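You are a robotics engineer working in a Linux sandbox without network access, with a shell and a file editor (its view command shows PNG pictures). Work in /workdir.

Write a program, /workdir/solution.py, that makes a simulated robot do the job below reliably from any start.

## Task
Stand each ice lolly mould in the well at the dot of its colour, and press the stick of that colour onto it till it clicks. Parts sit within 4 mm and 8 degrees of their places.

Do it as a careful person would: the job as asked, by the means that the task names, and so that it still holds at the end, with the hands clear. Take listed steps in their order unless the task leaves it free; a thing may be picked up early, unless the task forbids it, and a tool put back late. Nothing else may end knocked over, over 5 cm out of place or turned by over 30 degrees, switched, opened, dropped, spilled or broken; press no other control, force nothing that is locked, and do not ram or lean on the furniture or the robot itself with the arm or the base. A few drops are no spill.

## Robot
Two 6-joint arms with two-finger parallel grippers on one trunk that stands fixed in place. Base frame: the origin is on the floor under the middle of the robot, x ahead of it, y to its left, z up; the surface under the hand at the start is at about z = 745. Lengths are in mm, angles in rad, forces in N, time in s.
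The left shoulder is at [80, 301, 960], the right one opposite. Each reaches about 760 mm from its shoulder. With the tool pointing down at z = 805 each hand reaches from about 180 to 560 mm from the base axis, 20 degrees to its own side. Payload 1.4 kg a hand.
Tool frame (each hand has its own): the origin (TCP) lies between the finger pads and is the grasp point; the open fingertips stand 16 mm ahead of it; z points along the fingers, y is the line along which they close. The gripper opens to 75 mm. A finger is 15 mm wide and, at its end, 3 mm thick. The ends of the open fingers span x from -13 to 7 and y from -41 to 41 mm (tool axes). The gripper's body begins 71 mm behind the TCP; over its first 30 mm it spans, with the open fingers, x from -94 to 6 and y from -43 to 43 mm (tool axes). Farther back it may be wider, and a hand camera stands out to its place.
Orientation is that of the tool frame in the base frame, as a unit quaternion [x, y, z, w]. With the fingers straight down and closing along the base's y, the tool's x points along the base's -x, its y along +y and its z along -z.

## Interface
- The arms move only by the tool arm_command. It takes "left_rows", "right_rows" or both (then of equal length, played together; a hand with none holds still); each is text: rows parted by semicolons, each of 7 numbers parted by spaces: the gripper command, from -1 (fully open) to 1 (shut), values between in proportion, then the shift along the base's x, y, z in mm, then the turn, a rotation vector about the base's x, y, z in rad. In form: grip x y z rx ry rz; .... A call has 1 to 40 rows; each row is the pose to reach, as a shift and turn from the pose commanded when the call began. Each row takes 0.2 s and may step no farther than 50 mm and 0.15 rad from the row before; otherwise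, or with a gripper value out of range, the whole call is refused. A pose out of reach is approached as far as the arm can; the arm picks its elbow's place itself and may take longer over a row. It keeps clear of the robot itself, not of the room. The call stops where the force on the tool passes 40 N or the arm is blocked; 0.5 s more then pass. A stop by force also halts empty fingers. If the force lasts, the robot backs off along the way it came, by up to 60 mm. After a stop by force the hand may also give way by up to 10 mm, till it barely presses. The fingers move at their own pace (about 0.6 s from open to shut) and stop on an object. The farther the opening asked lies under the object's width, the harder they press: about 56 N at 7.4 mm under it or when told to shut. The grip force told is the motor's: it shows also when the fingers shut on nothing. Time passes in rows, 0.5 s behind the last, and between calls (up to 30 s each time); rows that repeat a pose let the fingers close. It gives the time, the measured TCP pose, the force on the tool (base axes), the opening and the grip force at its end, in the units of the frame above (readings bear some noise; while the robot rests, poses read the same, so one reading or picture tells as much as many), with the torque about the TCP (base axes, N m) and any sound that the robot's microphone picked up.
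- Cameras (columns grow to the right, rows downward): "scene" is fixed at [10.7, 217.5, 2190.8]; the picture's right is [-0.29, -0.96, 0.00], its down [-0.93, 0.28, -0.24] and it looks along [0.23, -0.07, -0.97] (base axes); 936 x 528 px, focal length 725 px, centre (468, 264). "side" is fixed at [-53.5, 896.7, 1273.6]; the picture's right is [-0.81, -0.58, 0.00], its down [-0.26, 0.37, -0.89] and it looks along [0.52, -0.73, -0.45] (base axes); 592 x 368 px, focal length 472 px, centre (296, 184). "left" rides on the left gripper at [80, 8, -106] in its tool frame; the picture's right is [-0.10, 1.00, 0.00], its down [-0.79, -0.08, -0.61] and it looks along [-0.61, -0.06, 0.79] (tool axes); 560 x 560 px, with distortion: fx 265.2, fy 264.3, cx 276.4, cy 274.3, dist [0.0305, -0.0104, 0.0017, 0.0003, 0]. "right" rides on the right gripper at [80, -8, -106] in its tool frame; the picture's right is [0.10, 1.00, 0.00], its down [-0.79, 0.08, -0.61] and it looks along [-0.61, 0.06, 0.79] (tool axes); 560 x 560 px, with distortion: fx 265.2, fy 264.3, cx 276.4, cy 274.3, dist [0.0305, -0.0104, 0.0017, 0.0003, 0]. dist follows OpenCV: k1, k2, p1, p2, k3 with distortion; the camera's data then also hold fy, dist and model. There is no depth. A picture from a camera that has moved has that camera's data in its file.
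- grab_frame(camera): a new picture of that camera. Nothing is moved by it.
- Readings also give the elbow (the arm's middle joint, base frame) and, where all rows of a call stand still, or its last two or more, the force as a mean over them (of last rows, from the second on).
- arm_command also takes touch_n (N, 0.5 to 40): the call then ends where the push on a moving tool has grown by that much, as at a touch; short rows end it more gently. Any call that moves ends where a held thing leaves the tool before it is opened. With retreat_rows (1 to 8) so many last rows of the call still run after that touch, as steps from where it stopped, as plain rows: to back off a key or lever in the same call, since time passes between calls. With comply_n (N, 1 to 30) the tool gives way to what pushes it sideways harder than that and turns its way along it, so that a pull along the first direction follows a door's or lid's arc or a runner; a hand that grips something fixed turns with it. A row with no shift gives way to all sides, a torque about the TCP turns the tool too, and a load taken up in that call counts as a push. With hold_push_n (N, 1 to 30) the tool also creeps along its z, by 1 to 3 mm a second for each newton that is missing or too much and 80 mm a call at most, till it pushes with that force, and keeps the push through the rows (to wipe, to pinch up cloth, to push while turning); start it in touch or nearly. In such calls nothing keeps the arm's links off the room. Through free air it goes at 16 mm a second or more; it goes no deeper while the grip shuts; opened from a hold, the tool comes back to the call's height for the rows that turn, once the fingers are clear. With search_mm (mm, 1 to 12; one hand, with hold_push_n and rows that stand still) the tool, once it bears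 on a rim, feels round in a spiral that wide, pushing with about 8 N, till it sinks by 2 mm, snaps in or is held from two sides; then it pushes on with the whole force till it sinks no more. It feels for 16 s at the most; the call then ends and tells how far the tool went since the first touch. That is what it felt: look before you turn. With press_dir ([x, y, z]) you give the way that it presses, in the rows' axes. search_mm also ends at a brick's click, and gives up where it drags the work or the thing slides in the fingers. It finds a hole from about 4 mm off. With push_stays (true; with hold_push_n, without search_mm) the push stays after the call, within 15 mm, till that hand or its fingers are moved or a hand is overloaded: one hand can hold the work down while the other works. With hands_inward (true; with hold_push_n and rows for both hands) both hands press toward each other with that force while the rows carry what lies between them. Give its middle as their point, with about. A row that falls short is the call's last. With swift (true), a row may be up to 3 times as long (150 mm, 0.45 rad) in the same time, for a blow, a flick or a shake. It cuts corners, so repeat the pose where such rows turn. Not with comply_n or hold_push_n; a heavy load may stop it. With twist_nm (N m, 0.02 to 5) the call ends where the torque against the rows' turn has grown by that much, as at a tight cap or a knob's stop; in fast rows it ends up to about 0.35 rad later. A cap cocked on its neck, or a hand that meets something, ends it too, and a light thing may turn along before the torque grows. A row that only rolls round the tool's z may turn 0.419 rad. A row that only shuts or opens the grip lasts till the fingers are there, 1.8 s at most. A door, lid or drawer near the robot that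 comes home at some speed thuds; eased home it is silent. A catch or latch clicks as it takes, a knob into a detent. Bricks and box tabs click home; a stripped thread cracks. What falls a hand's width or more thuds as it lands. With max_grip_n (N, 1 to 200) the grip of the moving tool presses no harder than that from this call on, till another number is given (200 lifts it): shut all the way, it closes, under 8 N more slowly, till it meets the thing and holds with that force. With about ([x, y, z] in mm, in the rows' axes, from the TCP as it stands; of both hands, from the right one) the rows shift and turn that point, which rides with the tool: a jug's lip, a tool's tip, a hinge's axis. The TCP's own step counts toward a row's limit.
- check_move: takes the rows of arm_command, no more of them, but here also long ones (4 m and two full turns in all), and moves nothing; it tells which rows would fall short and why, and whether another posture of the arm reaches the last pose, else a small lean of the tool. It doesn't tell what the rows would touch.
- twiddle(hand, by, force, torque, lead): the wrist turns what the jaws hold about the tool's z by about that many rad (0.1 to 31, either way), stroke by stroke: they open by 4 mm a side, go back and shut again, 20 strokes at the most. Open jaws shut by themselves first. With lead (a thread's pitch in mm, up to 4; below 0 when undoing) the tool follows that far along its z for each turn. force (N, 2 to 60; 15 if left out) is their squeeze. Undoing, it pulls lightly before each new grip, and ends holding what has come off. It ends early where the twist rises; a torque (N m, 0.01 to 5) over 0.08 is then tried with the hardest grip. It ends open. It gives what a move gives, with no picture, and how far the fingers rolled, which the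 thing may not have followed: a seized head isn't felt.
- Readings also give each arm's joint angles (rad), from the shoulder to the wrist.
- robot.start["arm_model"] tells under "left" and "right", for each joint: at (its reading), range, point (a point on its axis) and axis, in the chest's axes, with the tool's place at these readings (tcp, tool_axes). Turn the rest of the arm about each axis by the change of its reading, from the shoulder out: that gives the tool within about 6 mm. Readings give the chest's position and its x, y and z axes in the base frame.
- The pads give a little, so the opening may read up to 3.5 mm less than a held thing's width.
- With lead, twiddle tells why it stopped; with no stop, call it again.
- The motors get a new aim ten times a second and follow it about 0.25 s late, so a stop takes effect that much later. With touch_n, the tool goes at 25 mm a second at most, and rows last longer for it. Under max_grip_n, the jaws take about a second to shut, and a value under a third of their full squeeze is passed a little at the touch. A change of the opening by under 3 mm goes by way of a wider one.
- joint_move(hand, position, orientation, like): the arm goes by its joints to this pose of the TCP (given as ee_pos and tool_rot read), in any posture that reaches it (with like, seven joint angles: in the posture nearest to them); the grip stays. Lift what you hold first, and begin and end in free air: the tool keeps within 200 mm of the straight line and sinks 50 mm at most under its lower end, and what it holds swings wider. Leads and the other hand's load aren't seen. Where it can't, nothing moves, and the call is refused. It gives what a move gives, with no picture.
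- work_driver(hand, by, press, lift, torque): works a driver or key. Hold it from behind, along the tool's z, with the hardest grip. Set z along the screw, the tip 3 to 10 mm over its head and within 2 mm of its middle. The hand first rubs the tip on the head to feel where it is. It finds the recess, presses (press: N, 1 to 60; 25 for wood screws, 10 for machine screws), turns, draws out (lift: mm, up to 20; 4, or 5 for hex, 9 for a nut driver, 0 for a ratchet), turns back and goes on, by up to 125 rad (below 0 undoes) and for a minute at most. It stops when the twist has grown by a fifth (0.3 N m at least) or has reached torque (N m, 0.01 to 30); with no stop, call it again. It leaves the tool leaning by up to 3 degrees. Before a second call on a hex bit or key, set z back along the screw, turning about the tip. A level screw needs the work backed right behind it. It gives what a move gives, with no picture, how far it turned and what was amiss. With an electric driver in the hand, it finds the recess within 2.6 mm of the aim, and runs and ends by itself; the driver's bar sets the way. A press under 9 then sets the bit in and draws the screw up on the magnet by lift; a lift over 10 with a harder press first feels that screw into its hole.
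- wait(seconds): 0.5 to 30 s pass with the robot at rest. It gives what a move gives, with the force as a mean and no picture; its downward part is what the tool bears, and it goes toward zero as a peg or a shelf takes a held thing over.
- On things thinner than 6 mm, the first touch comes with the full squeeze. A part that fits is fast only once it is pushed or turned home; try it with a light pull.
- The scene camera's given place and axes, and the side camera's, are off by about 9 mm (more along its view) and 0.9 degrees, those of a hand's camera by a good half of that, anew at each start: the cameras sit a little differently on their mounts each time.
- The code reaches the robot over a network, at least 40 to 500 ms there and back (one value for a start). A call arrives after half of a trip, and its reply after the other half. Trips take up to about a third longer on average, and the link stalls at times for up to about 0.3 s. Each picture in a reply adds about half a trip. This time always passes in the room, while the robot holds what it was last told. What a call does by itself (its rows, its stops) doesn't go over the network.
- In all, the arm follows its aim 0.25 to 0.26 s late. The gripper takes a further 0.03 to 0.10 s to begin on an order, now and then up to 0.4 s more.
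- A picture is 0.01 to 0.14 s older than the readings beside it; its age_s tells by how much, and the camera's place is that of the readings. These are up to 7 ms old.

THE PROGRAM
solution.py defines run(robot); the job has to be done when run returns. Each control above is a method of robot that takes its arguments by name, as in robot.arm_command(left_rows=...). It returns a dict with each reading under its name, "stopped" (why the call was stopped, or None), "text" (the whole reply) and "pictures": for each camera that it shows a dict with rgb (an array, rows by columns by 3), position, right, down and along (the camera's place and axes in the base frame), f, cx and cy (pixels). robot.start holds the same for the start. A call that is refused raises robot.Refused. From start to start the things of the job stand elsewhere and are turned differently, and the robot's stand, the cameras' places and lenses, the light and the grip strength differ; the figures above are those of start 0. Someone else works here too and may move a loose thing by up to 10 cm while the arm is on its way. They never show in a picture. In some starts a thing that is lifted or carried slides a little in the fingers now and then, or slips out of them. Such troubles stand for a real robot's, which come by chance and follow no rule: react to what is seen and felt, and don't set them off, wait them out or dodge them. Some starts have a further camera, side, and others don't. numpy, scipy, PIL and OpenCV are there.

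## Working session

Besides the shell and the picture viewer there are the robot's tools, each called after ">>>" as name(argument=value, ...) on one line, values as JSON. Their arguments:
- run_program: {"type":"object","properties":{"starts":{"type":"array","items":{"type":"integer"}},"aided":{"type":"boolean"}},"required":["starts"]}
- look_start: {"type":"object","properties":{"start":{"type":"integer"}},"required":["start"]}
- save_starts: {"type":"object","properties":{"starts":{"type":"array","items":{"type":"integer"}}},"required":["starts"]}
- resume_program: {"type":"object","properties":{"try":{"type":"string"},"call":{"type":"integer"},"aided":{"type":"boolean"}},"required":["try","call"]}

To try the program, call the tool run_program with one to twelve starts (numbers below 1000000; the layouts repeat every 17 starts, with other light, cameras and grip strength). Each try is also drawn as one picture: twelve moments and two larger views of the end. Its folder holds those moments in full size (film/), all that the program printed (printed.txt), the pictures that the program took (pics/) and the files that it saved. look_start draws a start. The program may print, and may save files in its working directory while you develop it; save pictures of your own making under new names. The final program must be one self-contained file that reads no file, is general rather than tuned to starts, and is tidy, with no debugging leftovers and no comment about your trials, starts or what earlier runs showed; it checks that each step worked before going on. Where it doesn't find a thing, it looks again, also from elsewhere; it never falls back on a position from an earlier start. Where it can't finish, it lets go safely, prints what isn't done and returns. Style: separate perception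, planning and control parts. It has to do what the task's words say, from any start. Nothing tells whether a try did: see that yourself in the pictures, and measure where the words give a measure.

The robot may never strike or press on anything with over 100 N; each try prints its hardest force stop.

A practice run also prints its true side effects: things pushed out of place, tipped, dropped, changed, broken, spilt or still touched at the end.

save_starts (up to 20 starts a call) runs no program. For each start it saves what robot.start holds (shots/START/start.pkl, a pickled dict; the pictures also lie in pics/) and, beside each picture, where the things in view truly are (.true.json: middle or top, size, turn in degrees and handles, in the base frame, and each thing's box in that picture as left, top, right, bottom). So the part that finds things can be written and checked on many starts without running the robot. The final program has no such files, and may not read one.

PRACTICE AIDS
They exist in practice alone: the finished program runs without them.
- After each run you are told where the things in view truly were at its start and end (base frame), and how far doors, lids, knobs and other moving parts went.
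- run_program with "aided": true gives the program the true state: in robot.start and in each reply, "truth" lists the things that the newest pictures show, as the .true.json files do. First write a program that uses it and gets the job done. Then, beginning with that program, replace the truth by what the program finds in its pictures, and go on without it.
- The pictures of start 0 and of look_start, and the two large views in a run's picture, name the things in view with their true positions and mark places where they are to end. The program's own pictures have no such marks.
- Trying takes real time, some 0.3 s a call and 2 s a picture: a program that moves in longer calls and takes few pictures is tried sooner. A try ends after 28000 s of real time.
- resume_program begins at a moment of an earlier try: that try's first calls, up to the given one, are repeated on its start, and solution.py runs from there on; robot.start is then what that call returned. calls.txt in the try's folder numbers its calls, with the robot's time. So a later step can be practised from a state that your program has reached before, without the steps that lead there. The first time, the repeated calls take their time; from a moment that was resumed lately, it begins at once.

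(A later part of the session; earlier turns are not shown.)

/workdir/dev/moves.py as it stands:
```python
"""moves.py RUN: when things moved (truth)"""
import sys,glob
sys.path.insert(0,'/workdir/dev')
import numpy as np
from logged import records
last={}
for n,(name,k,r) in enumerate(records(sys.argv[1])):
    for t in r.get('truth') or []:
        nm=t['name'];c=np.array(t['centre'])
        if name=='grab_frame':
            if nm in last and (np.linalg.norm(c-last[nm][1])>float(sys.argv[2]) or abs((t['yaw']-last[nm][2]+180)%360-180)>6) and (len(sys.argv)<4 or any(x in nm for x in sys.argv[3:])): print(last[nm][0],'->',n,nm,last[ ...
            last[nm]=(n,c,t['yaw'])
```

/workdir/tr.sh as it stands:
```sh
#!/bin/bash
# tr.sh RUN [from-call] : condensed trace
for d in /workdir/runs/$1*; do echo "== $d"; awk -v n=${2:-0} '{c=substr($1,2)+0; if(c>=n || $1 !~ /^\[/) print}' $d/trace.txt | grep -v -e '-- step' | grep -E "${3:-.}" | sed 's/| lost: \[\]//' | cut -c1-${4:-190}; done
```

>>> run_program(starts=[4,5,8,12,13,14,16], aided=true)

```text
start 4: the program ran to its end; ended at 806 s after 409 calls; force stops 0; side effects: none; picture: runs/022_start4/film.png
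truly, at the start (base frame, mm): white lolly stand middle [487.0, 71.0, 763.0], turned 97.0 degrees; red lolly mould middle [561.0, 364.0, 785.0], turned -86.0 degrees; orange lolly mould middle [426.0, 449.0, 781.0], turned -9.0 degrees; yellow lolly mould middle [545.0, 259.0, 785.0], turned -85.0 degrees; green lolly mould middle [464.0, 228.0, 781.0], turned 91.0 degrees; blue lolly mould middle [357.0, 342.0, 781.0], turned 91.0 degrees; red lolly stick middle [461.0, -175.0, 802.0], turned -90.0 degrees; orange lolly stick middle [789.0, -245.0, 762.0], turned -19.0 degrees; yellow lolly stick middle [333.0, -374.0, 762.0], turned -140.0 degrees; green lolly stick middle [420.0, -98.0, 768.0], turned -155.0 degrees; blue lolly stick middle [561.0, -150.0, 802.0], turned -90.0 degrees; teal tray middle [511.0, 335.0, 751.0], turned -90.0 degrees; grey tray middle [511.0, -175.0, 775.0], turned -90.0 degrees
truly, at the end (base frame, mm): white lolly stand middle [487.0, 71.0, 763.0], turned 97.0 degrees; red lolly mould middle [499.0, -20.0, 791.0], turned -83.0 degrees; orange lolly mould middle [493.0, 26.0, 791.0], turned -82.0 degrees; yellow lolly mould middle [487.0, 71.0, 791.0], turned -82.0 degrees; green lolly mould middle [482.0, 117.0, 791.0], turned 98.0 degrees; blue lolly mould middle [475.0, 162.0, 791.0], turned 98.0 degrees; red lolly stick middle [500.0, -20.0, 819.0], turned -83.0 degrees; orange lolly stick middle [492.0, 25.0, 818.0], turned 98.0 degrees; yellow lolly stick middle [487.0, 71.0, 818.0], turned 99.0 degrees; green lolly stick middle [482.0, 117.0, 818.0], turned 98.0 degrees; blue lolly stick middle [475.0, 162.0, 819.0], turned -82.0 degrees
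Trouble: the fingers don't get round the orange stick
All five moulds stand in their wells, with their sticks clicked on.

start 5: the program ran to its end; ended at 855 s after 427 calls; force stops 0; side effects: none; picture: runs/022_start5/film.png
truly, at the start (base frame, mm): white lolly stand middle [516.0, 180.0, 763.0], turned -90.0 degrees; red lolly mould middle [586.0, 479.0, 785.0], turned 175.0 degrees; orange lolly mould middle [417.0, 521.0, 785.0], turned 99.0 degrees; yellow lolly mould middle [559.0, 406.0, 785.0], turned 76.0 degrees; green lolly mould middle [375.0, 360.0, 781.0], turned -170.0 degrees; blue lolly mould middle [476.0, 393.0, 785.0], turned -132.0 degrees; red lolly stick middle [461.0, -75.0, 802.0], turned -90.0 degrees; orange lolly stick middle [526.0, -352.0, 762.0], turned -91.0 degrees; yellow lolly stick middle [490.0, -142.0, 802.0], turned -176.0 degrees; green lolly stick middle [493.0, -6.0, 766.0], turned 94.0 degrees; blue lolly stick middle [610.0, -26.0, 766.0], turned 180.0 degrees; teal tray middle [493.0, 446.0, 751.0], turned -86.0 degrees
truly, at the end (base frame, mm): white lolly stand middle [516.0, 180.0, 763.0], turned -90.0 degrees; red lolly mould middle [517.0, 272.0, 791.0], turned 91.0 degrees; orange lolly mould middle [517.0, 226.0, 791.0], turned 90.0 degrees; yellow lolly mould middle [516.0, 180.0, 791.0], turned 92.0 degrees; green lolly mould middle [516.0, 134.0, 791.0], turned -88.0 degrees; blue lolly mould middle [516.0, 88.0, 791.0], turned -88.0 degrees; red lolly stick middle [517.0, 272.0, 819.0], turned -90.0 degrees; orange lolly stick middle [517.0, 226.0, 819.0], turned 90.0 degrees; yellow lolly stick middle [516.0, 180.0, 818.0], turned -86.0 degrees; green lolly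 stick middle [516.0, 134.0, 818.0], turned 92.0 degrees; blue lolly stick middle [517.0, 88.0, 818.0], turned -88.0 degrees; teal tray middle [494.0, 446.0, 751.0], turned -87.0 degrees
All five moulds stand in their wells, with their sticks clicked on.

start 8: the program ran to its end; ended at 969 s after 413 calls; force stops 0; side effects: none; picture: runs/022_start8/film.png
truly, at the start (base frame, mm): white lolly stand middle [558.0, 174.0, 763.0], turned -93.0 degrees; red lolly mould middle [649.0, 409.0, 785.0], turned -84.0 degrees; orange lolly mould middle [511.0, 493.0, 785.0], turned -97.0 degrees; yellow lolly mould middle [574.0, 372.0, 785.0], turned 134.0 degrees; green lolly mould middle [471.0, 288.0, 781.0], turned 3.0 degrees; blue lolly mould middle [472.0, 414.0, 785.0], turned 55.0 degrees; red lolly stick middle [363.0, -162.0, 762.0], turned 160.0 degrees; orange lolly stick middle [645.0, -153.0, 764.0], turned -148.0 degrees; yellow lolly stick middle [403.0, -281.0, 762.0], turned 31.0 degrees; green lolly stick middle [467.0, -15.0, 768.0], turned 155.0 degrees; blue lolly stick middle [638.0, -60.0, 766.0], turned -42.0 degrees; teal tray middle [561.0, 435.0, 751.0], turned -90.0 degrees
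truly, at the end (base frame, mm): white lolly stand middle [558.0, 174.0, 763.0], turned -93.0 degrees; red lolly mould middle [564.0, 266.0, 791.0], turned -93.0 degrees; orange lolly mould middle [561.0, 220.0, 791.0], turned -92.0 degrees; yellow lolly mould middle [559.0, 174.0, 791.0], turned 88.0 degrees; green lolly mould middle [556.0, 128.0, 791.0], turned 88.0 degrees; blue lolly mould middle [553.0, 82.0, 791.0], turned 89.0 degrees; red lolly stick middle [564.0, 266.0, 818.0], turned -94.0 degrees; orange lolly stick middle [561.0, 220.0, 819.0], turned -91.0 degrees; yellow lolly stick middle [558.0, 174.0, 819.0], turned 88.0 degrees; green lolly stick middle [556.0, 128.0, 819.0], turned -92.0 degrees; blue lolly stick middle [638.0, -60.0, 766.0], turned -42.0 degrees
Not done: blue stick

start 12: the program ran to its end; ended at 825 s after 365 calls; force stops 0; side effects: none; picture: runs/022_start12/film.png
truly, at the start (base frame, mm): white lolly stand middle [520.0, 175.0, 763.0], turned -90.0 degrees; red lolly mould middle [709.0, 517.0, 781.0], turned -17.0 degrees; orange lolly mould middle [436.0, 503.0, 785.0], turned -16.0 degrees; yellow lolly mould middle [545.0, 396.0, 785.0], turned -22.0 degrees; green lolly mould middle [476.0, 391.0, 785.0], turned 27.0 degrees; blue lolly mould middle [432.0, 439.0, 785.0], turned -78.0 degrees; red lolly stick middle [484.0, -17.0, 770.0], turned 111.0 degrees; orange lolly stick middle [560.0, -121.0, 802.0], turned -88.0 degrees; yellow lolly stick middle [496.0, -110.0, 766.0], turned 121.0 degrees; green lolly stick middle [361.0, 233.0, 763.0], turned 165.0 degrees; blue lolly stick middle [558.0, -71.0, 802.0], turned -88.0 degrees; teal tray middle [481.0, 452.0, 751.0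], turned -75.0 degrees; grey tray middle [509.0, -98.0, 775.0], turned -88.0 degrees
truly, at the end (base frame, mm): white lolly stand middle [520.0, 175.0, 763.0], turned -90.0 degrees; red lolly mould middle [520.0, 267.0, 791.0], turned -90.0 degrees; orange lolly mould middle [520.0, 222.0, 791.0], turned -88.0 degrees; yellow lolly mould middle [520.0, 176.0, 791.0], turned -88.0 degrees; green lolly mould middle [521.0, 130.0, 791.0], turned 91.0 degrees; blue lolly mould middle [521.0, 83.0, 791.0], turned -88.0 degrees; red lolly stick middle [520.0, 267.0, 818.0], turned 90.0 degrees; orange lolly stick middle [520.0, 222.0, 819.0], turned -89.0 degrees; yellow lolly stick middle [495.0, -111.0, 766.0], turned 120.0 degrees; green lolly stick middle [521.0, 130.0, 818.0], turned -89.0 degrees; blue lolly stick middle [521.0, 83.0, 818.0], turned -87.0 degrees; teal tray middle [481.0, 452.0, 751.0], turned -75.0 degrees
Not done: yellow stick

start 13: the program ran to its end; ended at 1141 s after 443 calls; force stops 0; side effects: none; picture: runs/022_start13/film.png
truly, at the start (base frame, mm): white lolly stand middle [486.0, 138.0, 763.0], turned -152.0 degrees; red lolly mould middle [489.0, 392.0, 785.0], turned -112.0 degrees; orange lolly mould middle [463.0, 501.0, 785.0], turned -53.0 degrees; yellow lolly mould middle [588.0, 298.0, 781.0], turned -64.0 degrees; green lolly mould middle [471.0, 282.0, 781.0], turned -102.0 degrees; blue lolly mould middle [452.0, 448.0, 785.0], turned -96.0 degrees; red lolly stick middle [461.0, -75.0, 802.0], turned -90.0 degrees; orange lolly stick middle [561.0, -100.0, 802.0], turned -90.0 degrees; yellow lolly stick middle [409.0, -86.0, 766.0], turned -166.0 degrees; green lolly stick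 middle [426.0, -18.0, 766.0], turned 107.0 degrees; blue lolly stick middle [518.0, -39.0, 766.0], turned -14.0 degrees; teal tray middle [502.0, 445.0, 751.0], turned -93.0 degrees; grey tray middle [511.0, -75.0, 775.0], turned -90.0 degrees
truly, at the end (base frame, mm): white lolly stand middle [486.0, 138.0, 763.0], turned -152.0 degrees; red lolly mould middle [567.0, 181.0, 791.0], turned -152.0 degrees; orange lolly mould middle [527.0, 159.0, 791.0], turned -152.0 degrees; yellow lolly mould middle [486.0, 138.0, 791.0], turned -152.0 degrees; green lolly mould middle [446.0, 116.0, 791.0], turned -149.0 degrees; blue lolly mould middle [405.0, 94.0, 791.0], turned -151.0 degrees; red lolly stick middle [568.0, 181.0, 818.0], turned -150.0 degrees; orange lolly stick middle [527.0, 159.0, 818.0], turned -152.0 degrees; yellow lolly stick middle [486.0, 138.0, 819.0], turned 30.0 degrees; green lolly stick middle [446.0, 115.0, 819.0], turned 31.0 degrees; blue lolly stick middle [405.0, 94.0, 818.0], turned 30.0 degrees; teal tray middle [502.0, 445.0, 751.0], turned -93.0 degrees
Trouble: the fingers don't get round the blue stick
All five moulds stand in their wells, with their sticks clicked on.

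start 14: the program ran to its end; ended at 1448 s after 711 calls; force stops 0; side effects: none; picture: runs/022_start14/film.png
truly, at the start (base frame, mm): white lolly stand middle [531.0, 239.0, 763.0], turned -75.0 degrees; red lolly mould middle [547.0, 523.0, 785.0], turned 131.0 degrees; orange lolly mould middle [470.0, 508.0, 785.0], turned -135.0 degrees; yellow lolly mould middle [596.0, 444.0, 785.0], turned 4.0 degrees; green lolly mould middle [396.0, 339.0, 781.0], turned 156.0 degrees; blue lolly mould middle [457.0, 420.0, 785.0], turned 117.0 degrees; red lolly stick middle [461.0, -25.0, 802.0], turned -90.0 degrees; orange lolly stick middle [527.0, -87.0, 766.0], turned 26.0 degrees; yellow lolly stick middle [407.0, -282.0, 762.0], turned 61.0 degrees; green lolly stick middle [391.0, 35.0, 762.0], turned 4.0 degrees; blue lolly stick middle [632.0, -48.0, 762.0], turned 165.0 degrees; teal tray middle [511.0, 485.0, 751.0], turned -90.0 degrees
truly, at the end (base frame, mm): white lolly stand middle [530.0, 239.0, 763.0], turned -75.0 degrees; red lolly mould middle [507.0, 328.0, 791.0], turned -75.0 degrees; orange lolly mould middle [519.0, 283.0, 791.0], turned -76.0 degrees; yellow lolly mould middle [531.0, 239.0, 791.0], turned -74.0 degrees; green lolly mould middle [543.0, 194.0, 791.0], turned 105.0 degrees; blue lolly mould middle [555.0, 150.0, 791.0], turned 103.0 degrees; red lolly stick middle [507.0, 328.0, 819.0], turned -76.0 degrees; orange lolly stick middle [520.0, 284.0, 818.0], turned 102.0 degrees; yellow lolly stick middle [531.0, 239.0, 818.0], turned -74.0 degrees; green lolly stick middle [543.0, 195.0, 818.0], turned -76.0 degrees; blue lolly stick middle [555.0, 150.0, 819.0], turned -77.0 degrees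; teal tray middle [513.0, 489.0, 751.0], turned -91.0 degrees
Trouble: the red mould slipped out of the fingers
Trouble: the fingers don't get round the yellow mould
Trouble: the red mould doesn't go into its well
Trouble: the yellow mould slipped out of the fingers
Trouble: the fingers don't get round the green stick
Trouble: the green stick slipped out of the fingers
Trouble: the fingers don't get round the green stick
Trouble: the orange stick slipped out of the fingers
Trouble: the fingers don't get round the orange stick
Trouble: the fingers don't get round the blue stick
Trouble: the fingers don't get round the blue stick
Trouble: the fingers don't get round the blue stick
Trouble: the fingers don't get round the blue stick
All five moulds stand in their wells, with their sticks clicked on.

start 16: the program ran to its end; ended at 1348 s after 569 calls; force stops 0; side effects: none; picture: runs/022_start16/film.png
truly, at the start (base frame, mm): white lolly stand middle [518.0, 236.0, 763.0], turned -90.0 degrees; red lolly mould middle [561.0, 514.0, 785.0], turned -86.0 degrees; orange lolly mould middle [514.0, 652.0, 781.0], turned 141.0 degrees; yellow lolly mould middle [544.0, 452.0, 785.0], turned 113.0 degrees; green lolly mould middle [373.0, 291.0, 781.0], turned -71.0 degrees; blue lolly mould middle [339.0, 491.0, 781.0], turned 13.0 degrees; red lolly stick middle [435.0, -36.0, 764.0], turned -46.0 degrees; orange lolly stick middle [592.0, -77.0, 764.0], turned 133.0 degrees; yellow lolly stick middle [421.0, -116.0, 767.0], turned -92.0 degrees; green lolly stick middle [503.0, 169.0, 800.0], turned 158.0 degrees; blue lolly stick middle [604.0, 31.0, 764.0], turned -154.0 degrees; teal tray middle [511.0, 485.0, 751.0], turned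 -90.0 degrees
truly, at the end (base frame, mm): white lolly stand middle [518.0, 236.0, 763.0], turned -90.0 degrees; red lolly mould middle [519.0, 328.0, 791.0], turned -89.0 degrees; orange lolly mould middle [519.0, 282.0, 791.0], turned 90.0 degrees; yellow lolly mould middle [518.0, 236.0, 791.0], turned 92.0 degrees; green lolly mould middle [518.0, 190.0, 791.0], turned -90.0 degrees; blue lolly mould middle [518.0, 144.0, 791.0], turned -89.0 degrees; red lolly stick middle [519.0, 328.0, 818.0], turned 91.0 degrees; orange lolly stick middle [519.0, 282.0, 819.0], turned 90.0 degrees; yellow lolly stick middle [519.0, 236.0, 819.0], turned 93.0 degrees; green lolly stick middle [518.0, 190.0, 818.0], turned -89.0 degrees; blue lolly stick middle [518.0, 144.0, 818.0], turned 92.0 degrees; teal tray middle [511.0, 485.0, 751.0], turned -90.0 degrees
truly, parts that move: top pan unit pan drawer slides from 0 (shut) to 595 (open) mm: 0 at the start, 0 to 0 on the way, 0 at the end; middle pan unit pan drawer slides from 0 (shut) to 595 (open) mm: -0 at the start, -0 to -0 on the way, -0 at the end
Trouble: the blue stick slipped out of the fingers
Trouble: the blue stick slipped out of the fingers
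All five moulds stand in their wells, with their sticks clicked on.
```

```bash
cd /workdir; for s in 4 5 8 12 13 16; do ./tr.sh 022_start$s 0 'TROUBLE|SURVEY|SEARCH|LAY|EXAM|RECHECK|SETDOWN|FIXTURE.*Fal|lost: \[.+\]|END|lift [1-9]|total [1-9][0-9]' 170; done
```

```text
== /workdir/runs/022_start4
[22 t50 r130] SURVEY rm1.20 om1.05 ym1.19 gm1.17 bm1.11 rs1.14 os1.22 ys1.22 gs1.12 bs1.18[]
[251 t493 r831] EXAMINE green stick
[321 t612 r1088] SEARCH orange stick
[331 t644 r1129] PICK orange stick right h6 ah12 mis-31/-12 sp17 c18.9 total 19.3 least 1.5 tooltilt 49 at [ 799. -261.  762.] tilt 107 true [789.0, -245.0, 762.0] tilt 1
[342 t666 r1155] TROUBLE the fingers don't get round the orange stick
[342 t666 r1155] SEARCH orange stick
[352 t693 r1193] PICK orange stick right h6 ah10 mis-32/-8 sp16 c22.7 total 22.8 least 1.5 tooltilt 48 at [ 794. -262.  763.] tilt 106 true [786.0, -245.0, 762.0] tilt 10
[409 t806 r1381] END cpu 122 rss 447 []
== /workdir/runs/022_start5
[22 t51 r120] SURVEY rm1.15 om0.98 ym1.16 gm1.14 bm1.21 rs1.20 os1.19 ys1.20 gs1.08 bs0.90[]
[22 t51 r120] SEARCH orange mould
[29 t90 r159] SEARCH blue stick
[42 t132 r209]   look left red mould:True 0.9mm 0.3d | lost: ['orange mould']
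[46 t139 r217]   look left red mould:True 2.9mm 2.9d | lost: ['orange mould']
[62 t166 r262] SEARCH orange mould
[352 t710 r1266] PICK blue stick right h1 ah12 mis-6/4 sp15 c12.6 total 13.1 least 1.5 tooltilt 36 at [603. -39. 764.] tilt 76 true [610.0, -26.0, 766.0] tilt 76
[367 t745 r1320] LAY blue stick at [332.   87.5 760.5]
[427 t855 r1499] END cpu 121 rss 564 []
== /workdir/runs/022_start8
[19 t44 r53]   look right  | lost: ['stand']
[22 t54 r128] SURVEY rm1.02 om0.99 ym1.18 gm1.22 bm1.26 rs1.07 os1.13 ys1.19 gs1.14 bs1.14[]
[22 t54 r128] SEARCH red mould
[28 t92 r156] SEARCH orange mould
[376 t819 r1402] SEARCH blue stick
[387 t859 r1446] SEARCH blue stick
[396 t895 r1488] SEARCH blue stick
[403 t924 r1523] SEARCH blue stick
[413 t969 r1563] END cpu 151 rss 445 ['blue stick']
== /workdir/runs/022_start12
[22 t49 r125] SURVEY rm1.08 om0.94 ym1.09 gm1.14 bm1.14 rs1.06 os1.17 ys1.18 gs1.02 bs1.19[]
[22 t49 r125] SEARCH orange mould
[26 t80 r147]   look left orange mould:False 1.1mm 0.1d | lost: ['orange mould']
[33 t103 r170]   look left orange mould:False 0.8mm 0.1d | lost: ['orange mould']
[36 t111 r178] SEARCH green stick
[325 t649 r1150] SEARCH yellow stick
[336 t692 r1205] SEARCH yellow stick
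[345 t734 r1258] SEARCH yellow stick
[353 t769 r1314] SEARCH yellow stick
[365 t824 r1369] END cpu 186 rss 436 ['yellow stick']
== /workdir/runs/022_start13
[22 t62 r142] SURVEY rm1.14 om0.92 ym1.23 gm1.20 bm1.21 rs1.20 os1.19 ys1.17 gs1.17 bs1.15[]
[22 t62 r142] SEARCH orange mould
[24 t62 r159]   look side  | lost: ['yellow mould']
[28 t99 r177]   look left orange mould:False 1.8mm 0.2d | lost: ['orange mould']
[35 t127 r204]   look left orange mould:False 1.2mm 0.2d | lost: ['orange mould']
[35 t127 r204] SEARCH yellow mould
[361 t904 r1507] PICK blue stick right h5 ah8 mis3/-6 sp32 c9.6 total 12.3 least 0.5 tooltilt 40 at [530. -42. 765.] tilt 106 true [518.0, -40.0, 766.0] tilt 106
[374 t946 r1542] TROUBLE the fingers don't get round the blue stick
[374 t946 r1542] SEARCH blue stick
[383 t975 r1584] PICK blue stick right h6 ah12 mis-10/-1 sp10 c14.8 total 16.5 least 0.5 tooltilt 16 at [532. -43. 765.] tilt 106 true [520.0, -39.0, 766.0] tilt 106
[394 t1010 r1619]   lift 1.8
[397 t1027 r1642]   look right blue stick:True 1.5mm 5.6d | lost: ['red mould']
[397 t1027 r1642] RECHECK red mould
[443 t1141 r1830] END cpu 142 rss 444 []
== /workdir/runs/022_start16
[22 t58 r132] SURVEY rm1.04 om0.59 ym1.15 gm1.12 bm0.95 rs1.18 os0.59 ys1.20 gs1.08 bs1.15[]
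[22 t58 r132] SEARCH orange mould
[24 t58 r149]   look side  | lost: ['orange mould']
[29 t101 r183] SEARCH blue mould
[37 t126 r208] SEARCH orange stick
[43 t144 r225]   look right orange stick:False 2.9mm 0.4d | lost: ['orange stick']
[115 t315 r473]   look right stand:True 1.7mm 0.2d; yellow mould:True 1.9mm 0.3d; relerr [-0.3 -1.2  1. ] | lost: ['red mould']
[138 t362 r545] LAY green stick at [332.  127.4 760.7]
[290 t696 r1198] PICK red stick right h1 ah10 mis4/1 sp22 c10.8 total 11.3 least 1.5 tooltilt 11 at [436. -48. 762.] tilt 91 true [435.0, -36.0, 764.0] tilt 91
[307 t739 r1248] LAY red stick at [323.3 123.9 760.5]
[359 t847 r1441] PICK orange stick right h1 ah12 mis-11/5 sp17 c15.4 total 16.0 least 1.5 tooltilt 17 at [591. -92. 762.] tilt 91 true [592.0, -77.0, 764.0] tilt 91
[376 t888 r1485] LAY orange stick at [337.5 118.  760.5]
[431 t1002 r1660] PICK blue stick left h2 ah12 mis17/-4 sp18 c14.0 total 17.5 least 0.5 tooltilt 32 at [606.  15. 761.] tilt 91 true [604.0, 31.0, 764.0] tilt 91
[448 t1057 r1726] TROUBLE the blue stick slipped out of the fingers
[448 t1057 r1726] SEARCH blue stick
[454 t1069 r1750]   look left blue stick:False 0.2mm 0.0d | lost: ['blue stick']
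[459 t1088 r1774]   look left blue stick:False 0.3mm 0.0d | lost: ['blue stick']
[477 t1131 r1835] LAY blue stick at [335.4 114.6 760.7]
[501 t1193 r1919] TROUBLE the blue stick slipped out of the fingers
[501 t1193 r1919] SEARCH blue stick
[569 t1348 r2122] END cpu 173 rss 599 []
```

```bash
cd /workdir; export OMP_NUM_THREADS=1 OPENBLAS_NUM_THREADS=1; ./tr.sh 022_start14 0 'PICK|TROUBLE|SURVEY|found|LAY|EXAM|HANDOV|RECHECK|SETDOWN|lost: \[.+\]|END|lift [1-9]|!! [^N]|thud' 175; for s in 4 5 8 12 13 14 16; do echo == $s; python3 dev/moves.py 022_start$s 2 tray 'lolly stand' leaflet; done
```

```text
== /workdir/runs/022_start14
[22 t49 r125] SURVEY rm1.12 om1.09 ym1.21 gm1.16 bm1.19 rs1.21 os1.13 ys1.08 gs1.17 bs1.16[]
[22 t49 r142] PICK red mould left h0 ah3 mis1/-1 sp18 c0.8 total 0.8 least 1.5 tooltilt 22 at [551. 530. 785.] tilt 0 true [547.0, 523.0, 785.0] tilt 0
[38 t106 r199]   look right stand:True 8.2mm 1.0d; red mould:True 7.9mm 1.1d; relerr [ 0.7  0.8 -0.3] | lost: ['orange mould']
[39 t110 r202]   !! stopped in row 8 (left hand): the held thing left the tool; the commanded pose is now the measured one None
[39 t110 r202] TROUBLE the red mould slipped out of the fingers
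[44 t123 r214]   look side  | lost: ['orange mould']
[50 t136 r229]   found red mould 1.21 at [498. 329. 800.] tilt 73 true [493.0, 323.0, 800.0] tilt 73
[54 t144 r238]   look side  | lost: ['orange mould']
[60 t163 r261]   found orange mould 1.05 at [473. 514. 785.] tilt 1 true [470.0, 508.0, 785.0] tilt 0
[60 t163 r263] PICK orange mould left h0 ah2 mis-2/-1 sp18 c0.8 total 0.8 least 1.5 tooltilt 13 at [473. 514. 785.] tilt 1 true [470.0, 508.0, 785.0] tilt 0
[90 t215 r342] PICK yellow mould left h0 ah5 mis13/-1 sp24 c1.7 total 1.8 least 1.5 tooltilt 20 at [601. 451. 784.] tilt 0 true [596.0, 444.0, 785.0] tilt 0
[98 t238 r362] TROUBLE the fingers don't get round the yellow mould
[107 t257 r385]   found yellow mould 1.20 at [600. 451. 785.] tilt 0 true [596.0, 444.0, 785.0] tilt 0
[107 t257 r389] PICK green mould left h0 ah5 mis0/0 sp17 c0.7 total 0.7 least 1.5 tooltilt 17 at [400. 343. 781.] tilt 1 true [396.0, 339.0, 781.0] tilt 0
[136 t308 r472] PICK blue mould left h0 ah2 mis-0/-0 sp20 c1.1 total 1.1 least 1.5 tooltilt 22 at [461. 425. 785.] tilt 0 true [457.0, 420.0, 785.0] tilt 0
[163 t358 r558] PICK red mould left h1 ah4 mis11/1 sp22 c4.6 total 4.6 least 1.5 tooltilt 62 at [498. 329. 799.] tilt 73 true [493.0, 324.0, 800.0] tilt 73
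[202 t428 r690] TROUBLE the red mould doesn't go into its well
[221 t464 r795] PICK yellow mould left h0 ah7 mis-16/1 sp24 c2.1 total 2.1 least 1.5 tooltilt 20 at [600. 451. 784.] tilt 1 true [596.0, 444.0, 785.0] tilt 0
[232 t495 r838] TROUBLE the yellow mould slipped out of the fingers
[241 t514 r868]   found yellow mould 1.24 at [601. 523. 769.] tilt 87 true [598.0, 515.0, 768.0] tilt 87
[241 t514 r870] PICK yellow mould left h0 ah6 mis15/-3 sp30 c10.7 total 11.0 least 1.5 tooltilt 50 at [601. 523. 769.] tilt 87 true [598.0, 515.0, 768.0] tilt 87
[254 t532 r904] HANDOVER yellow mould from left h2 ah7 mis-0/-0 sp20 c1.3 cost 9.2
[270 t564 r968] HANDOVER yellow mould from right h0 ah4 mis-0/0 sp20 c0.8 cost 4.4
[303 t624 r1103] PICK red stick left h0 ah3 mis4/-1 sp18 c1.0 total 1.5 least 1.5 tooltilt 16 at [469. -22. 802.] tilt 1 true [461.0, -25.0, 802.0] tilt 0
[336 t684 r1214] PICK yellow stick right h5 ah4 mis1/2 sp16 c5.7 total 5.7 least 1.5 tooltilt 1 at [ 416. -279.  764.] tilt 107 true [407.0, -282.0, 762.0] tilt 106
[354 t714 r1250] HANDOVER yellow stick from right h0 ah4 mis-0/0 sp20 c0.8 cost 4.2
[389 t773 r1377] PICK green stick right h5 ah7 mis0/1 sp16 c6.3 total 6.4 least 1.5 tooltilt 35 at [398.  38. 762.] tilt 106 true [391.0, 35.0, 762.0] tilt 106
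[400 t798 r1407] TROUBLE the fingers don't get round the green stick
[409 t822 r1438]   found green stick 1.19 at [398.  35. 762.] tilt 106 true [391.0, 33.0, 762.0] tilt 106
[409 t822 r1441] PICK green stick right h5 ah11 mis-2/1 sp12 c8.1 total 8.2 least 1.5 tooltilt 7 at [398.  35. 762.] tilt 106 true [391.0, 33.0, 762.0] tilt 106
[427 t857 r1476]   !! stopped in row 9 (right hand): the held thing left the tool; the commanded pose is now the measured one None
[429 t860 r1479] TROUBLE the green stick slipped out of the fingers
[438 t882 r1503]   found green stick 1.18 at [400.  29. 762.] tilt 106 true [393.0, 27.0, 762.0] tilt 106
[438 t882 r1508] PICK green stick right h5 ah10 mis-5/17 sp21 c8.2 total 8.3 least 1.5 tooltilt 12 at [400.  29. 762.] tilt 106 true [393.0, 27.0, 762.0] tilt 106
[458 t915 r1546] HANDOVER green stick from right h0 ah5 mis0/0 sp20 c1.1 cost 4.9
[466 t936 r1572] TROUBLE the fingers don't get round the green stick
[466 t936 r1572] HANDOVER green stick from right h0 ah5 mis0/0 sp20 c1.1 cost 4.7
[502 t1007 r1686] PICK orange stick right h2 ah7 mis0/13 sp27 c12.0 total 13.2 least 1.5 tooltilt 16 at [535. -84. 766.] tilt 106 true [527.0, -87.0, 766.0] tilt 106
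[519 t1040 r1731]   lift 1.8
[523 t1056 r1752] TROUBLE the orange stick slipped out of the fingers
[525 t1061 r1758]   look scene  | lost: ['rack']
[532 t1081 r1791]   found orange stick 1.17 at [ 550. -104.  764.] tilt 106 true [543.0, -107.0, 766.0] tilt 106
[532 t1081 r1793] PICK orange stick right h2 ah12 mis0/2 sp11 c13.3 total 16.5 least 1.5 tooltilt 38 at [ 550. -104.  764.] tilt 106 true [543.0, -107.0, 766.0] tilt 106
[547 t1104 r1828]   lift 12.9
[550 t1120 r1855] HANDOVER orange stick from right h1 ah4 mis0/-0 sp20 c7.1 cost 10.5
[555 t1135 r1880]   look left orange stick:True 0.9mm 1.8d | lost: ['rack']
[559 t1141 r1890] TROUBLE the fingers don't get round the orange stick
[563 t1153 r1907]   look scene  | lost: ['rack', 'blue stick']
[564 t1153 r1910]   look side  | lost: ['blue stick']
[564 t1153 r1910] HANDOVER orange stick from right h0 ah5 mis0/0 sp20 c4.5 cost 8.3
[610 t1248 r2058]   look scene  | lost: ['blue stick']
[611 t1248 r2059]   look side  | lost: ['blue stick']
[615 t1261 r2075]   found blue stick 1.11 at [665. -85. 759.] tilt 106 true [659.0, -89.0, 762.0] tilt 106
[615 t1261 r2076] PICK blue stick right h5 ah5 mis-1/-1 sp17 c6.9 total 6.9 least 1.5 tooltilt 35 at [665. -85. 759.] tilt 106 true [659.0, -89.0, 762.0] tilt 106
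[630 t1283 r2099] HANDOVER blue stick from right h0 ah6 mis0/-0 sp20 c1.7 cost 5.8
[641 t1305 r2124] TROUBLE the fingers don't get round the blue stick
[641 t1305 r2124] HANDOVER blue stick from right h0 ah6 mis0/-0 sp20 c1.7 cost 5.8
[653 t1328 r2153] TROUBLE the fingers don't get round the blue stick
[653 t1328 r2153] HANDOVER blue stick from right h0 ah6 mis0/-0 sp20 c1.7 cost 5.8
[661 t1346 r2176] TROUBLE the fingers don't get round the blue stick
[661 t1346 r2177] HANDOVER blue stick from right h0 ah6 mis0/-0 sp20 c1.8 cost 5.8
[669 t1365 r2201] TROUBLE the fingers don't get round the blue stick
[669 t1365 r2201] HANDOVER blue stick from right h0 ah6 mis0/-0 sp20 c1.8 cost 5.8
[711 t1448 r2328] END cpu 189 rss 446 []
== 4
== 5
== 8
== 12
== 13
== 14
250 -> 252 teal tray [511. 485. 751.] -90.0 [513. 489. 751.] -91.0 0
513 -> 519 grey tray [511. -25. 775.] -90.0 [516. -18. 776.] -92.0 1
519 -> 529 grey tray [516. -18. 776.] -92.0 [525. -45. 775.] -99.0 0
541 -> 547 grey tray [525. -45. 775.] -99.0 [528. -45. 775.] -99.0 0
547 -> 550 grey tray [528. -45. 775.] -99.0 [543. -92. 801.] -105.0 11
550 -> 555 grey tray [543. -92. 801.] -105.0 [451. -87. 775.] -143.0 0
547 -> 588 ice lolly leaflet [745. 230. 878.] -90.0 [747. 231. 878.] -89.0 0
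== 16
442 -> 444 grey tray [515. -31. 775.] -93.0 [515. -36. 775.] -95.0 0Traceback (most recent call last):
  File "/workdir/dev/moves.py", line 12, in <module>
    last[nm]=(n,c,t['yaw'])
                  ~^^^^^^^
KeyError: 'yaw'
```

```bash
cd /workdir; export OMP_NUM_THREADS=1 OPENBLAS_NUM_THREADS=1; ls runs/022_start8/ov | tail -12 | tr '\n' ' '; ls runs/022_start12/ov | tail -14 | tr '\n' ' '; ./tr.sh 022_start14 502 . 150 | awk '{c=substr($1,2)+0; if (c<560) print}'; cat dev/rend.py; sed -n 120,252p src/b_shapes.py
```

```text
0392.jpg 0394.jpg 0396.jpg 0398.jpg 0399.jpg 0401.jpg 0403.jpg 0405.jpg 0406.jpg 0408.jpg 0410.jpg 0412.jpg 0336.jpg 0338.jpg 0339.jpg 0342.jpg 0345.jpg 0347.jpg 0348.jpg 0351.jpg 0353.jpg 0355.jpg 0356.jpg 0359.jpg 0362.jpg 0364.jpg == /workdir/runs/022_start14
[502 t1007 r1683]   look right green mould:None 0.3mm 0.4d; green stick:True 0.7mm 0.6d 
[502 t1007 r1683]   HOME green stick [0.2 0.4 0.1] true [543.0, 195.0, 818.0] tilt 0
[502 t1007 r1686] PICK orange stick right h2 ah7 mis0/13 sp27 c12.0 total 13.2 least 1.5 tooltilt 16 at [535. -84. 766.] tilt 106 true [527.0, -87.0, 
[506 t1022 r1701]   look right orange stick:True 2.9mm 0.6d 
[506 t1022 r1701]   adjusted h2 ah7 mis0/13 sp27 c3.2
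[508 t1024 r1705]   look right orange stick:True 1.3mm 0.2d 
[511 t1028 r1709]   settle 5.0->3.1 in 3
[513 t1029 r1712]   look right orange stick:True 1.6mm 0.3d 
[517 t1034 r1719]   settle 6.5->3.1 in 4
[518 t1040 r1728]   took gap 44.3 of 42.9 F [-2.7 -1.2  0.8]
[519 t1040 r1730]   look right orange stick:True 4.5mm 3.9d 
[519 t1040 r1731]   lift 1.8
[523 t1056 r1752] TROUBLE the orange stick slipped out of the fingers
[523 t1056 r1752] SEARCH orange stick
[525 t1061 r1758]   look scene  | lost: ['rack']
[525 t1061 r1758]   FIXTURE rack True [530.8 -40.7 775. ]
[526 t1061 r1760]   look side  
[526 t1061 r1762]   vantage right[ 468.5 -259.2  831. ]
[529 t1070 r1773]   look right orange stick:True 4.6mm 13.3d 
[529 t1070 r1777]   vantage right[484.9 -26.  948.4]
[532 t1081 r1788]   look right orange stick:True 3.1mm 1.9d 
[532 t1081 r1791]   found orange stick 1.17 at [ 550. -104.  764.] tilt 106 true [543.0, -107.0, 766.0] tilt 106
[532 t1081 r1793] PICK orange stick right h2 ah12 mis0/2 sp11 c13.3 total 16.5 least 1.5 tooltilt 38 at [ 550. -104.  764.] tilt 106 true [543.0, -107
[534 t1090 r1803]   look right orange stick:True 2.3mm 1.1d 
[534 t1090 r1803]   adjusted h2 ah11 mis-2/2 sp12 c4.4
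[536 t1092 r1807]   look right orange stick:True 0.9mm 0.9d 
[539 t1096 r1811]   settle 5.8->4.7 in 3
[541 t1098 r1815]   look right orange stick:True 0.4mm 0.3d 
[545 t1103 r1822]   settle 6.6->3.4 in 4
[546 t1104 r1825]   took gap 42.3 of 42.9 F [-2.5 -1.6  1.3]
[547 t1104 r1826]   look right orange stick:True 1.8mm 3.5d 
[547 t1104 r1828]   lift 12.9
[550 t1120 r1855]   look right orange stick:True 0.9mm 1.4d 
[550 t1120 r1855] HANDOVER orange stick from right h1 ah4 mis0/-0 sp20 c7.1 cost 10.5
[555 t1135 r1880]   look left orange stick:True 0.9mm 1.8d | lost: ['rack']
[557 t1137 r1885]   look left orange stick:True 1.7mm 0.4d 
[559 t1141 r1890] TROUBLE the fingers don't get round the orange stick
from viz import *
COL={'red':(220,30,30),'orange':(255,130,0),'yellow':(240,220,0),'green':(40,170,40),'blue':(40,100,255),None:(200,200,200)}
def render(items,C,scale=1.5,size=(400,400)):
    """items (shape,T,rgb); C camera pose (x right,y down,z along), orthographic zbuffer"""
    W,H=size;zb=np.full((H,W),1e9,np.float32);im=np.full((H,W,3),(120,95,60),np.uint8)
    for sh,T,col in items:
        M=inv(C)@T
        for b in sh.blocks:
            for tri in b.triangles:
                P=carry(M,tri);n=np.cross(P[1]-P[0],P[2]-P[0])
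                if abs(n[2])<1e-6: continue
                q=P[:,:2]*scale+(W/2,H/2);lo=np.maximum(q.min(0).astype(int),0);hi=np.minimum(q.max(0).astype(int)+2,(W,H))
                if (hi<=lo).any(): continue
                m=np.zeros((hi[1]-lo[1],hi[0]-lo[0]),np.uint8);cv2.fillConvexPoly(m,((q-lo)*16).astype(np.int32),1,8,4)
                X,Y=np.meshgrid((np.arange(lo[0],hi[0])-W/2)/scale,(np.arange(lo[1],hi[1])-H/2)/scale)
                Z=np.clip(P[0,2]-(n[0]*(X-P[0,0])+n[1]*(Y-P[0,1]))/n[2],P[:,2].min(),P[:,2].max())
                sub=zb[lo[1]:hi[1],lo[0]:hi[0]];k=(m>0)&(Z<sub);sub[k]=Z[k]
                n=unit(n)*np.sign(-n[2]);im[lo[1]:hi[1],lo[0]:hi[0]][k]=np.array(col)*(0.55+0.45*max(0,n@unit(np.array([-.3,-.4,-.85]))))
    return im
def cam(at,yaw=0,tilt=0): return tool_pose(at,rad(yaw),rad(tilt))@turn(2,-np.pi/2)
def scene(w,deck=True):
    it=[]
    for t in w.fixtures+w.parts:
        if not t.found: continue
        if t.kind=='rack' and not deck:
            class S: blocks=[b for b in t.shape.blocks if b.centre[2]<55]
            it.append((S,t.pose,(170,170,190)))
        else: it.append((t.shape,t.pose,COL[t.colour] if t.kind!='tray' else (0,150,140)))
    return it
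def grip(h,T,gap): return [(s,U,(70,70,70)) for s,U,_ in gripper_bodies(h,T,gap)]
def make_mould(d):
    blocks = [Block(rounded(d["foot_x"], d["foot_y"], d["foot_r"], 0), rounded(d["x"], d["y"], d["r"], d["height"]))]
    mouth = rounded(d["x"] - 2 * d["wall"], d["y"] - 2 * d["wall"], d["r"] - d["wall"], d["height"])
    return Shape(blocks, "own", 2.0, [(mouth, "light", -1)])


def make_stick(d):
    """The origin is the middle of the flange's underside; z runs toward the handle."""
    ball = np.array([v for v in itertools.product((-1, 0, 1), repeat=3) if 0 < np.abs(v).sum() < 3], float)
    blocks = [
        Block(rounded(d["x"], d["y"], d["r"], 0), rounded(d["x"], d["y"], d["r"], d["flange"])),
        Block(rounded(d["plug_x"], d["plug_y"], d["plug_r"], 0),
              rounded(d["plug_x"], d["plug_y"], d["plug_r"], d["chamfer"] - d["plug"]),
              rounded(d["plug_x"] - 2 * d["chamfer"], d["plug_y"] - 2 * d["chamfer"], d["plug_r"] - d["chamfer"], -d["plug"])),
        Block(rounded(d["blade_x"], d["blade_y"], 1.2, -d["plug"], steps=3),
              rounded(d["blade_x"], d["blade_y"], 1.2, d["point"] - d["blade"], steps=3),
              rounded(d["blade_x"] - 1, d["point_y"], 0.7, -d["blade"], steps=3)),
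        Block(rounded(d["grip_x"], d["neck_y"], d["grip_r"], d["flange"], steps=3),
              rounded(d["grip_x"], d["grip_y"], d["grip_r"], d["grip"] - 2, steps=3),
              rounded(d["grip_x"] - 3, d["grip_y"] - 3, d["grip_r"] - 1.5, d["grip"], steps=3))]
    blocks += [Block(unit(ball) * d["ear_r"] + (0, s * d["ear_y"], d["ear_z"])) for s in (-1, 1)]
    return Shape(blocks, "own", 2.0)


def make_stand(d):
    blocks = [Block(rounded(d["x"], d["y"], d["r"], d["base"]), rounded(d["x"], d["y"], d["r"], d["plate"]))]
    loops = []
    for k in range(5):
        x = (k - 2) * d["pitch"]
        top = rounded(d["well_x"], d["well_y"], d["well_r"], d["height"], x)
        blocks.append(Block(rounded(d["well_x"], d["well_y"], d["well_r"], d["plate"], x), top))
        mouth = rounded(d["well_x"] - 2 * d["wall"], d["well_y"] - 2 * d["wall"], d["well_r"] - d["wall"], d["height"], x)
        loops += [(top, "light", 1), (mouth, "light", -1), (circle(d["dot_r"], x, d["dot_y"], d["plate"] + 0.3), "pale", -1)]
    return Shape(blocks, "pale", 4.0, loops, outlined=blocks[:1])


def tray_blocks(d):
    """The hull of a tray, and the blocks of its floor and rim."""
    def outline(inset, z, steps=4):
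        return rounded(d["x"] - 2 * inset, d["y"] - 2 * inset, d["r"] - inset, z, steps=steps)

    blocks = [Block(outline(5, 0), outline(5, 4))]
    rim = outline(3, 0, 3)
    for a, b in zip(rim, np.roll(rim, -1, 0)):
        across = 1.5 * np.cross(unit(b - a), UP)
        blocks.append(Block([p + s * across + z * UP for p in (a, b) for s in (-1, 1) for z in (3, d["rim"])]))
    return Block(outline(0, d["rim"]), outline(d["flare"], 1)), blocks


def make_tray(d):
    hull, blocks = tray_blocks(d)
    return Shape(blocks, "teal", 6.0, outlined=[hull])


def make_rack(d):
    """A tray with two bridges, whose holes hold sticks upright."""
    hull, blocks = tray_blocks(d)
    loops = []
    for y, half, holes in ((-d["row"], d["front"], (-50, 0, 50)), (d["row"], d["back"], (-25, 25))):
        ys = (y - d["deck"] / 2, y + d["deck"] / 2)
        blocks.append(Block(box((-half, half), ys, (d["height"] - 3, d["height"]))))
        blocks += [Block(box((s * half, s * (half - 3)), ys, (4, d["height"] - 3))) for s in (-1, 1)]
        loops.append((box((-half, half), ys, [d["height"]])[[0, 2, 3, 1]], "light", 1))
        loops += [(circle(d["hole_r"], x, y, d["height"]), "light", -1) for x in holes]
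    return Shape(blocks, "pale", 5.0, loops, outlined=[hull])


def make_leaflet(d):
    """A board that leans back on a prop; the origin is under its lower edge."""
    half = d["x"] / 2
    board = np.array([(-half, 0, 2), (half, 0, 2), (half, d["y"], d["height"]), (-half, d["y"], d["height"])])
    return Shape([Block(board, box((-half, half), (0, d["y"]), [0]))], "pale", 10.0, [(board, "pale", 1)], outlined=[])


MOULD_SHAPE, STICK_SHAPE, STAND_SHAPE = make_mould(MOULD), make_stick(STICK), make_stand(STAND)
TRAY_SHAPE, RACK_SHAPE, LEAFLET_SHAPE = make_tray(TRAY), make_rack(RACK), make_leaflet(LEAFLET)

# Sections through a finger: height along the tool's z, least x, greatest x, thickness.
FINGER = ((16, -5.8, 4.2, 3.3), (10, -11.5, 5.4, 3.5), (0, -20, 5.3, 5.4), (-12, -27.6, 5.4, 7.4), (-24, -35, 6.5, 11.2),
          (-34, -44.3, 6.5, 15.5), (-52, -94, 7, 23), (-64, -94, 7, 25))
OPEN = 75.0
MOUNTS = {"left": from_vector([79.5, 7.7, -105.3, -0.4968, -0.5475, 1.6022]),
          "right": from_vector([79.6, -7.85, -106.0, -0.5334, -0.4838, 1.4150])}


def finger_blocks(sign, gap=0.0):
    sections = [box((back, front), sign * (gap / 2 + np.array([0.6, thick])), [z]) for z, back, front, thick in FINGER]
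    return [Block(a, b) for a, b in zip(sections, sections[1:])]


def rod(a, b, radius):
    axis = unit(np.subtract(b, a))
    u = unit(np.cross(axis, (0.3, 0.9, 0.1)))
    ring = circle(radius, 0, 0, 0)[::2, :2] @ np.array([u, np.cross(axis, u)])
    return Block(ring + a, ring + b)


def solid(spacing, *blocks):
    return Shape(list(blocks), "dark", spacing, outlined=[])


def make_open_fingers():
    fingers = [finger_blocks(sign, OPEN) for sign in (-1, 1)]
    return Shape(fingers[0] + fingers[1], "dark", 2.0, outlined=fingers[0][:5] + fingers[1][:5])


OPEN_FINGERS = make_open_fingers()
TIP_SHAPES = {sign: solid(3.0, *finger_blocks(sign)[:3]) for sign in (-1, 1)}
ROOT_SHAPES = {sign: solid(7.0, *finger_blocks(sign)[3:]) for sign in (-1, 1)}
PALM_SHAPE = solid(13.0, Block(box((-94, 8), (-50, 50), (-84, -58))), rod((-44, 0, -84), (-44, 0, -195), 32))
CAMERA_SHAPES = {h: solid(8.0, Block(carry(MOUNTS[h], box((-11, 11), (-11, 11), (-23, 0)))), rod((-20, 0, -117), (85, 8 * SIDE[h], -115), 6))
                 for h in HANDS}
LINK_SHAPES = {h: {1: solid(30.0, rod((0, 0, -45), (0, 0, UPPER_ARM + 45), 56)),
                   2: solid(25.0, rod((-35, 0, 45), (280, 0, 60), 52)),
                   3: solid(20.0, Block(box((-42, 42), (-42, 42), (-40, 35))), rod((-45, 0, -74), (85, 0, -74), 36))}
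               for h in HANDS}
SHELF_SHAPE = solid(40.0, Block(box((0, 160), (-450, 450), (700, 870))))
UNSEEN_SHAPE = solid(40.0, Block(box((170, 860), (-750, 750), (700, 860))), Block(box((620, 860), (-750, 750), (700, 1020))))
WALL_X = 860.0


def gripper_bodies(hand, T, gap, margin=0.0):
    """The gripper's bodies (shape, pose, margin); the margin is least at the fingertips."""
    bodies = [(PALM_SHAPE, T, margin + 3), (CAMERA_SHAPES[hand], T, margin + 3)]
    for sign in (-1, 1):
        finger = T @ pose(p=np.multiply.outer(gap, (0, sign / 2, 0)))
        bodies += [(TIP_SHAPES[sign], finger, margin), (ROOT_SHAPES[sign], finger, margin + 1)]
    return bodies


def link_bodies(hand, joints, margin=0.0):
    frames = link_frames(hand, joints)
    return [(shape, frames[k], margin + 8) for k, shape in LINK_SHAPES[hand].items()]
```

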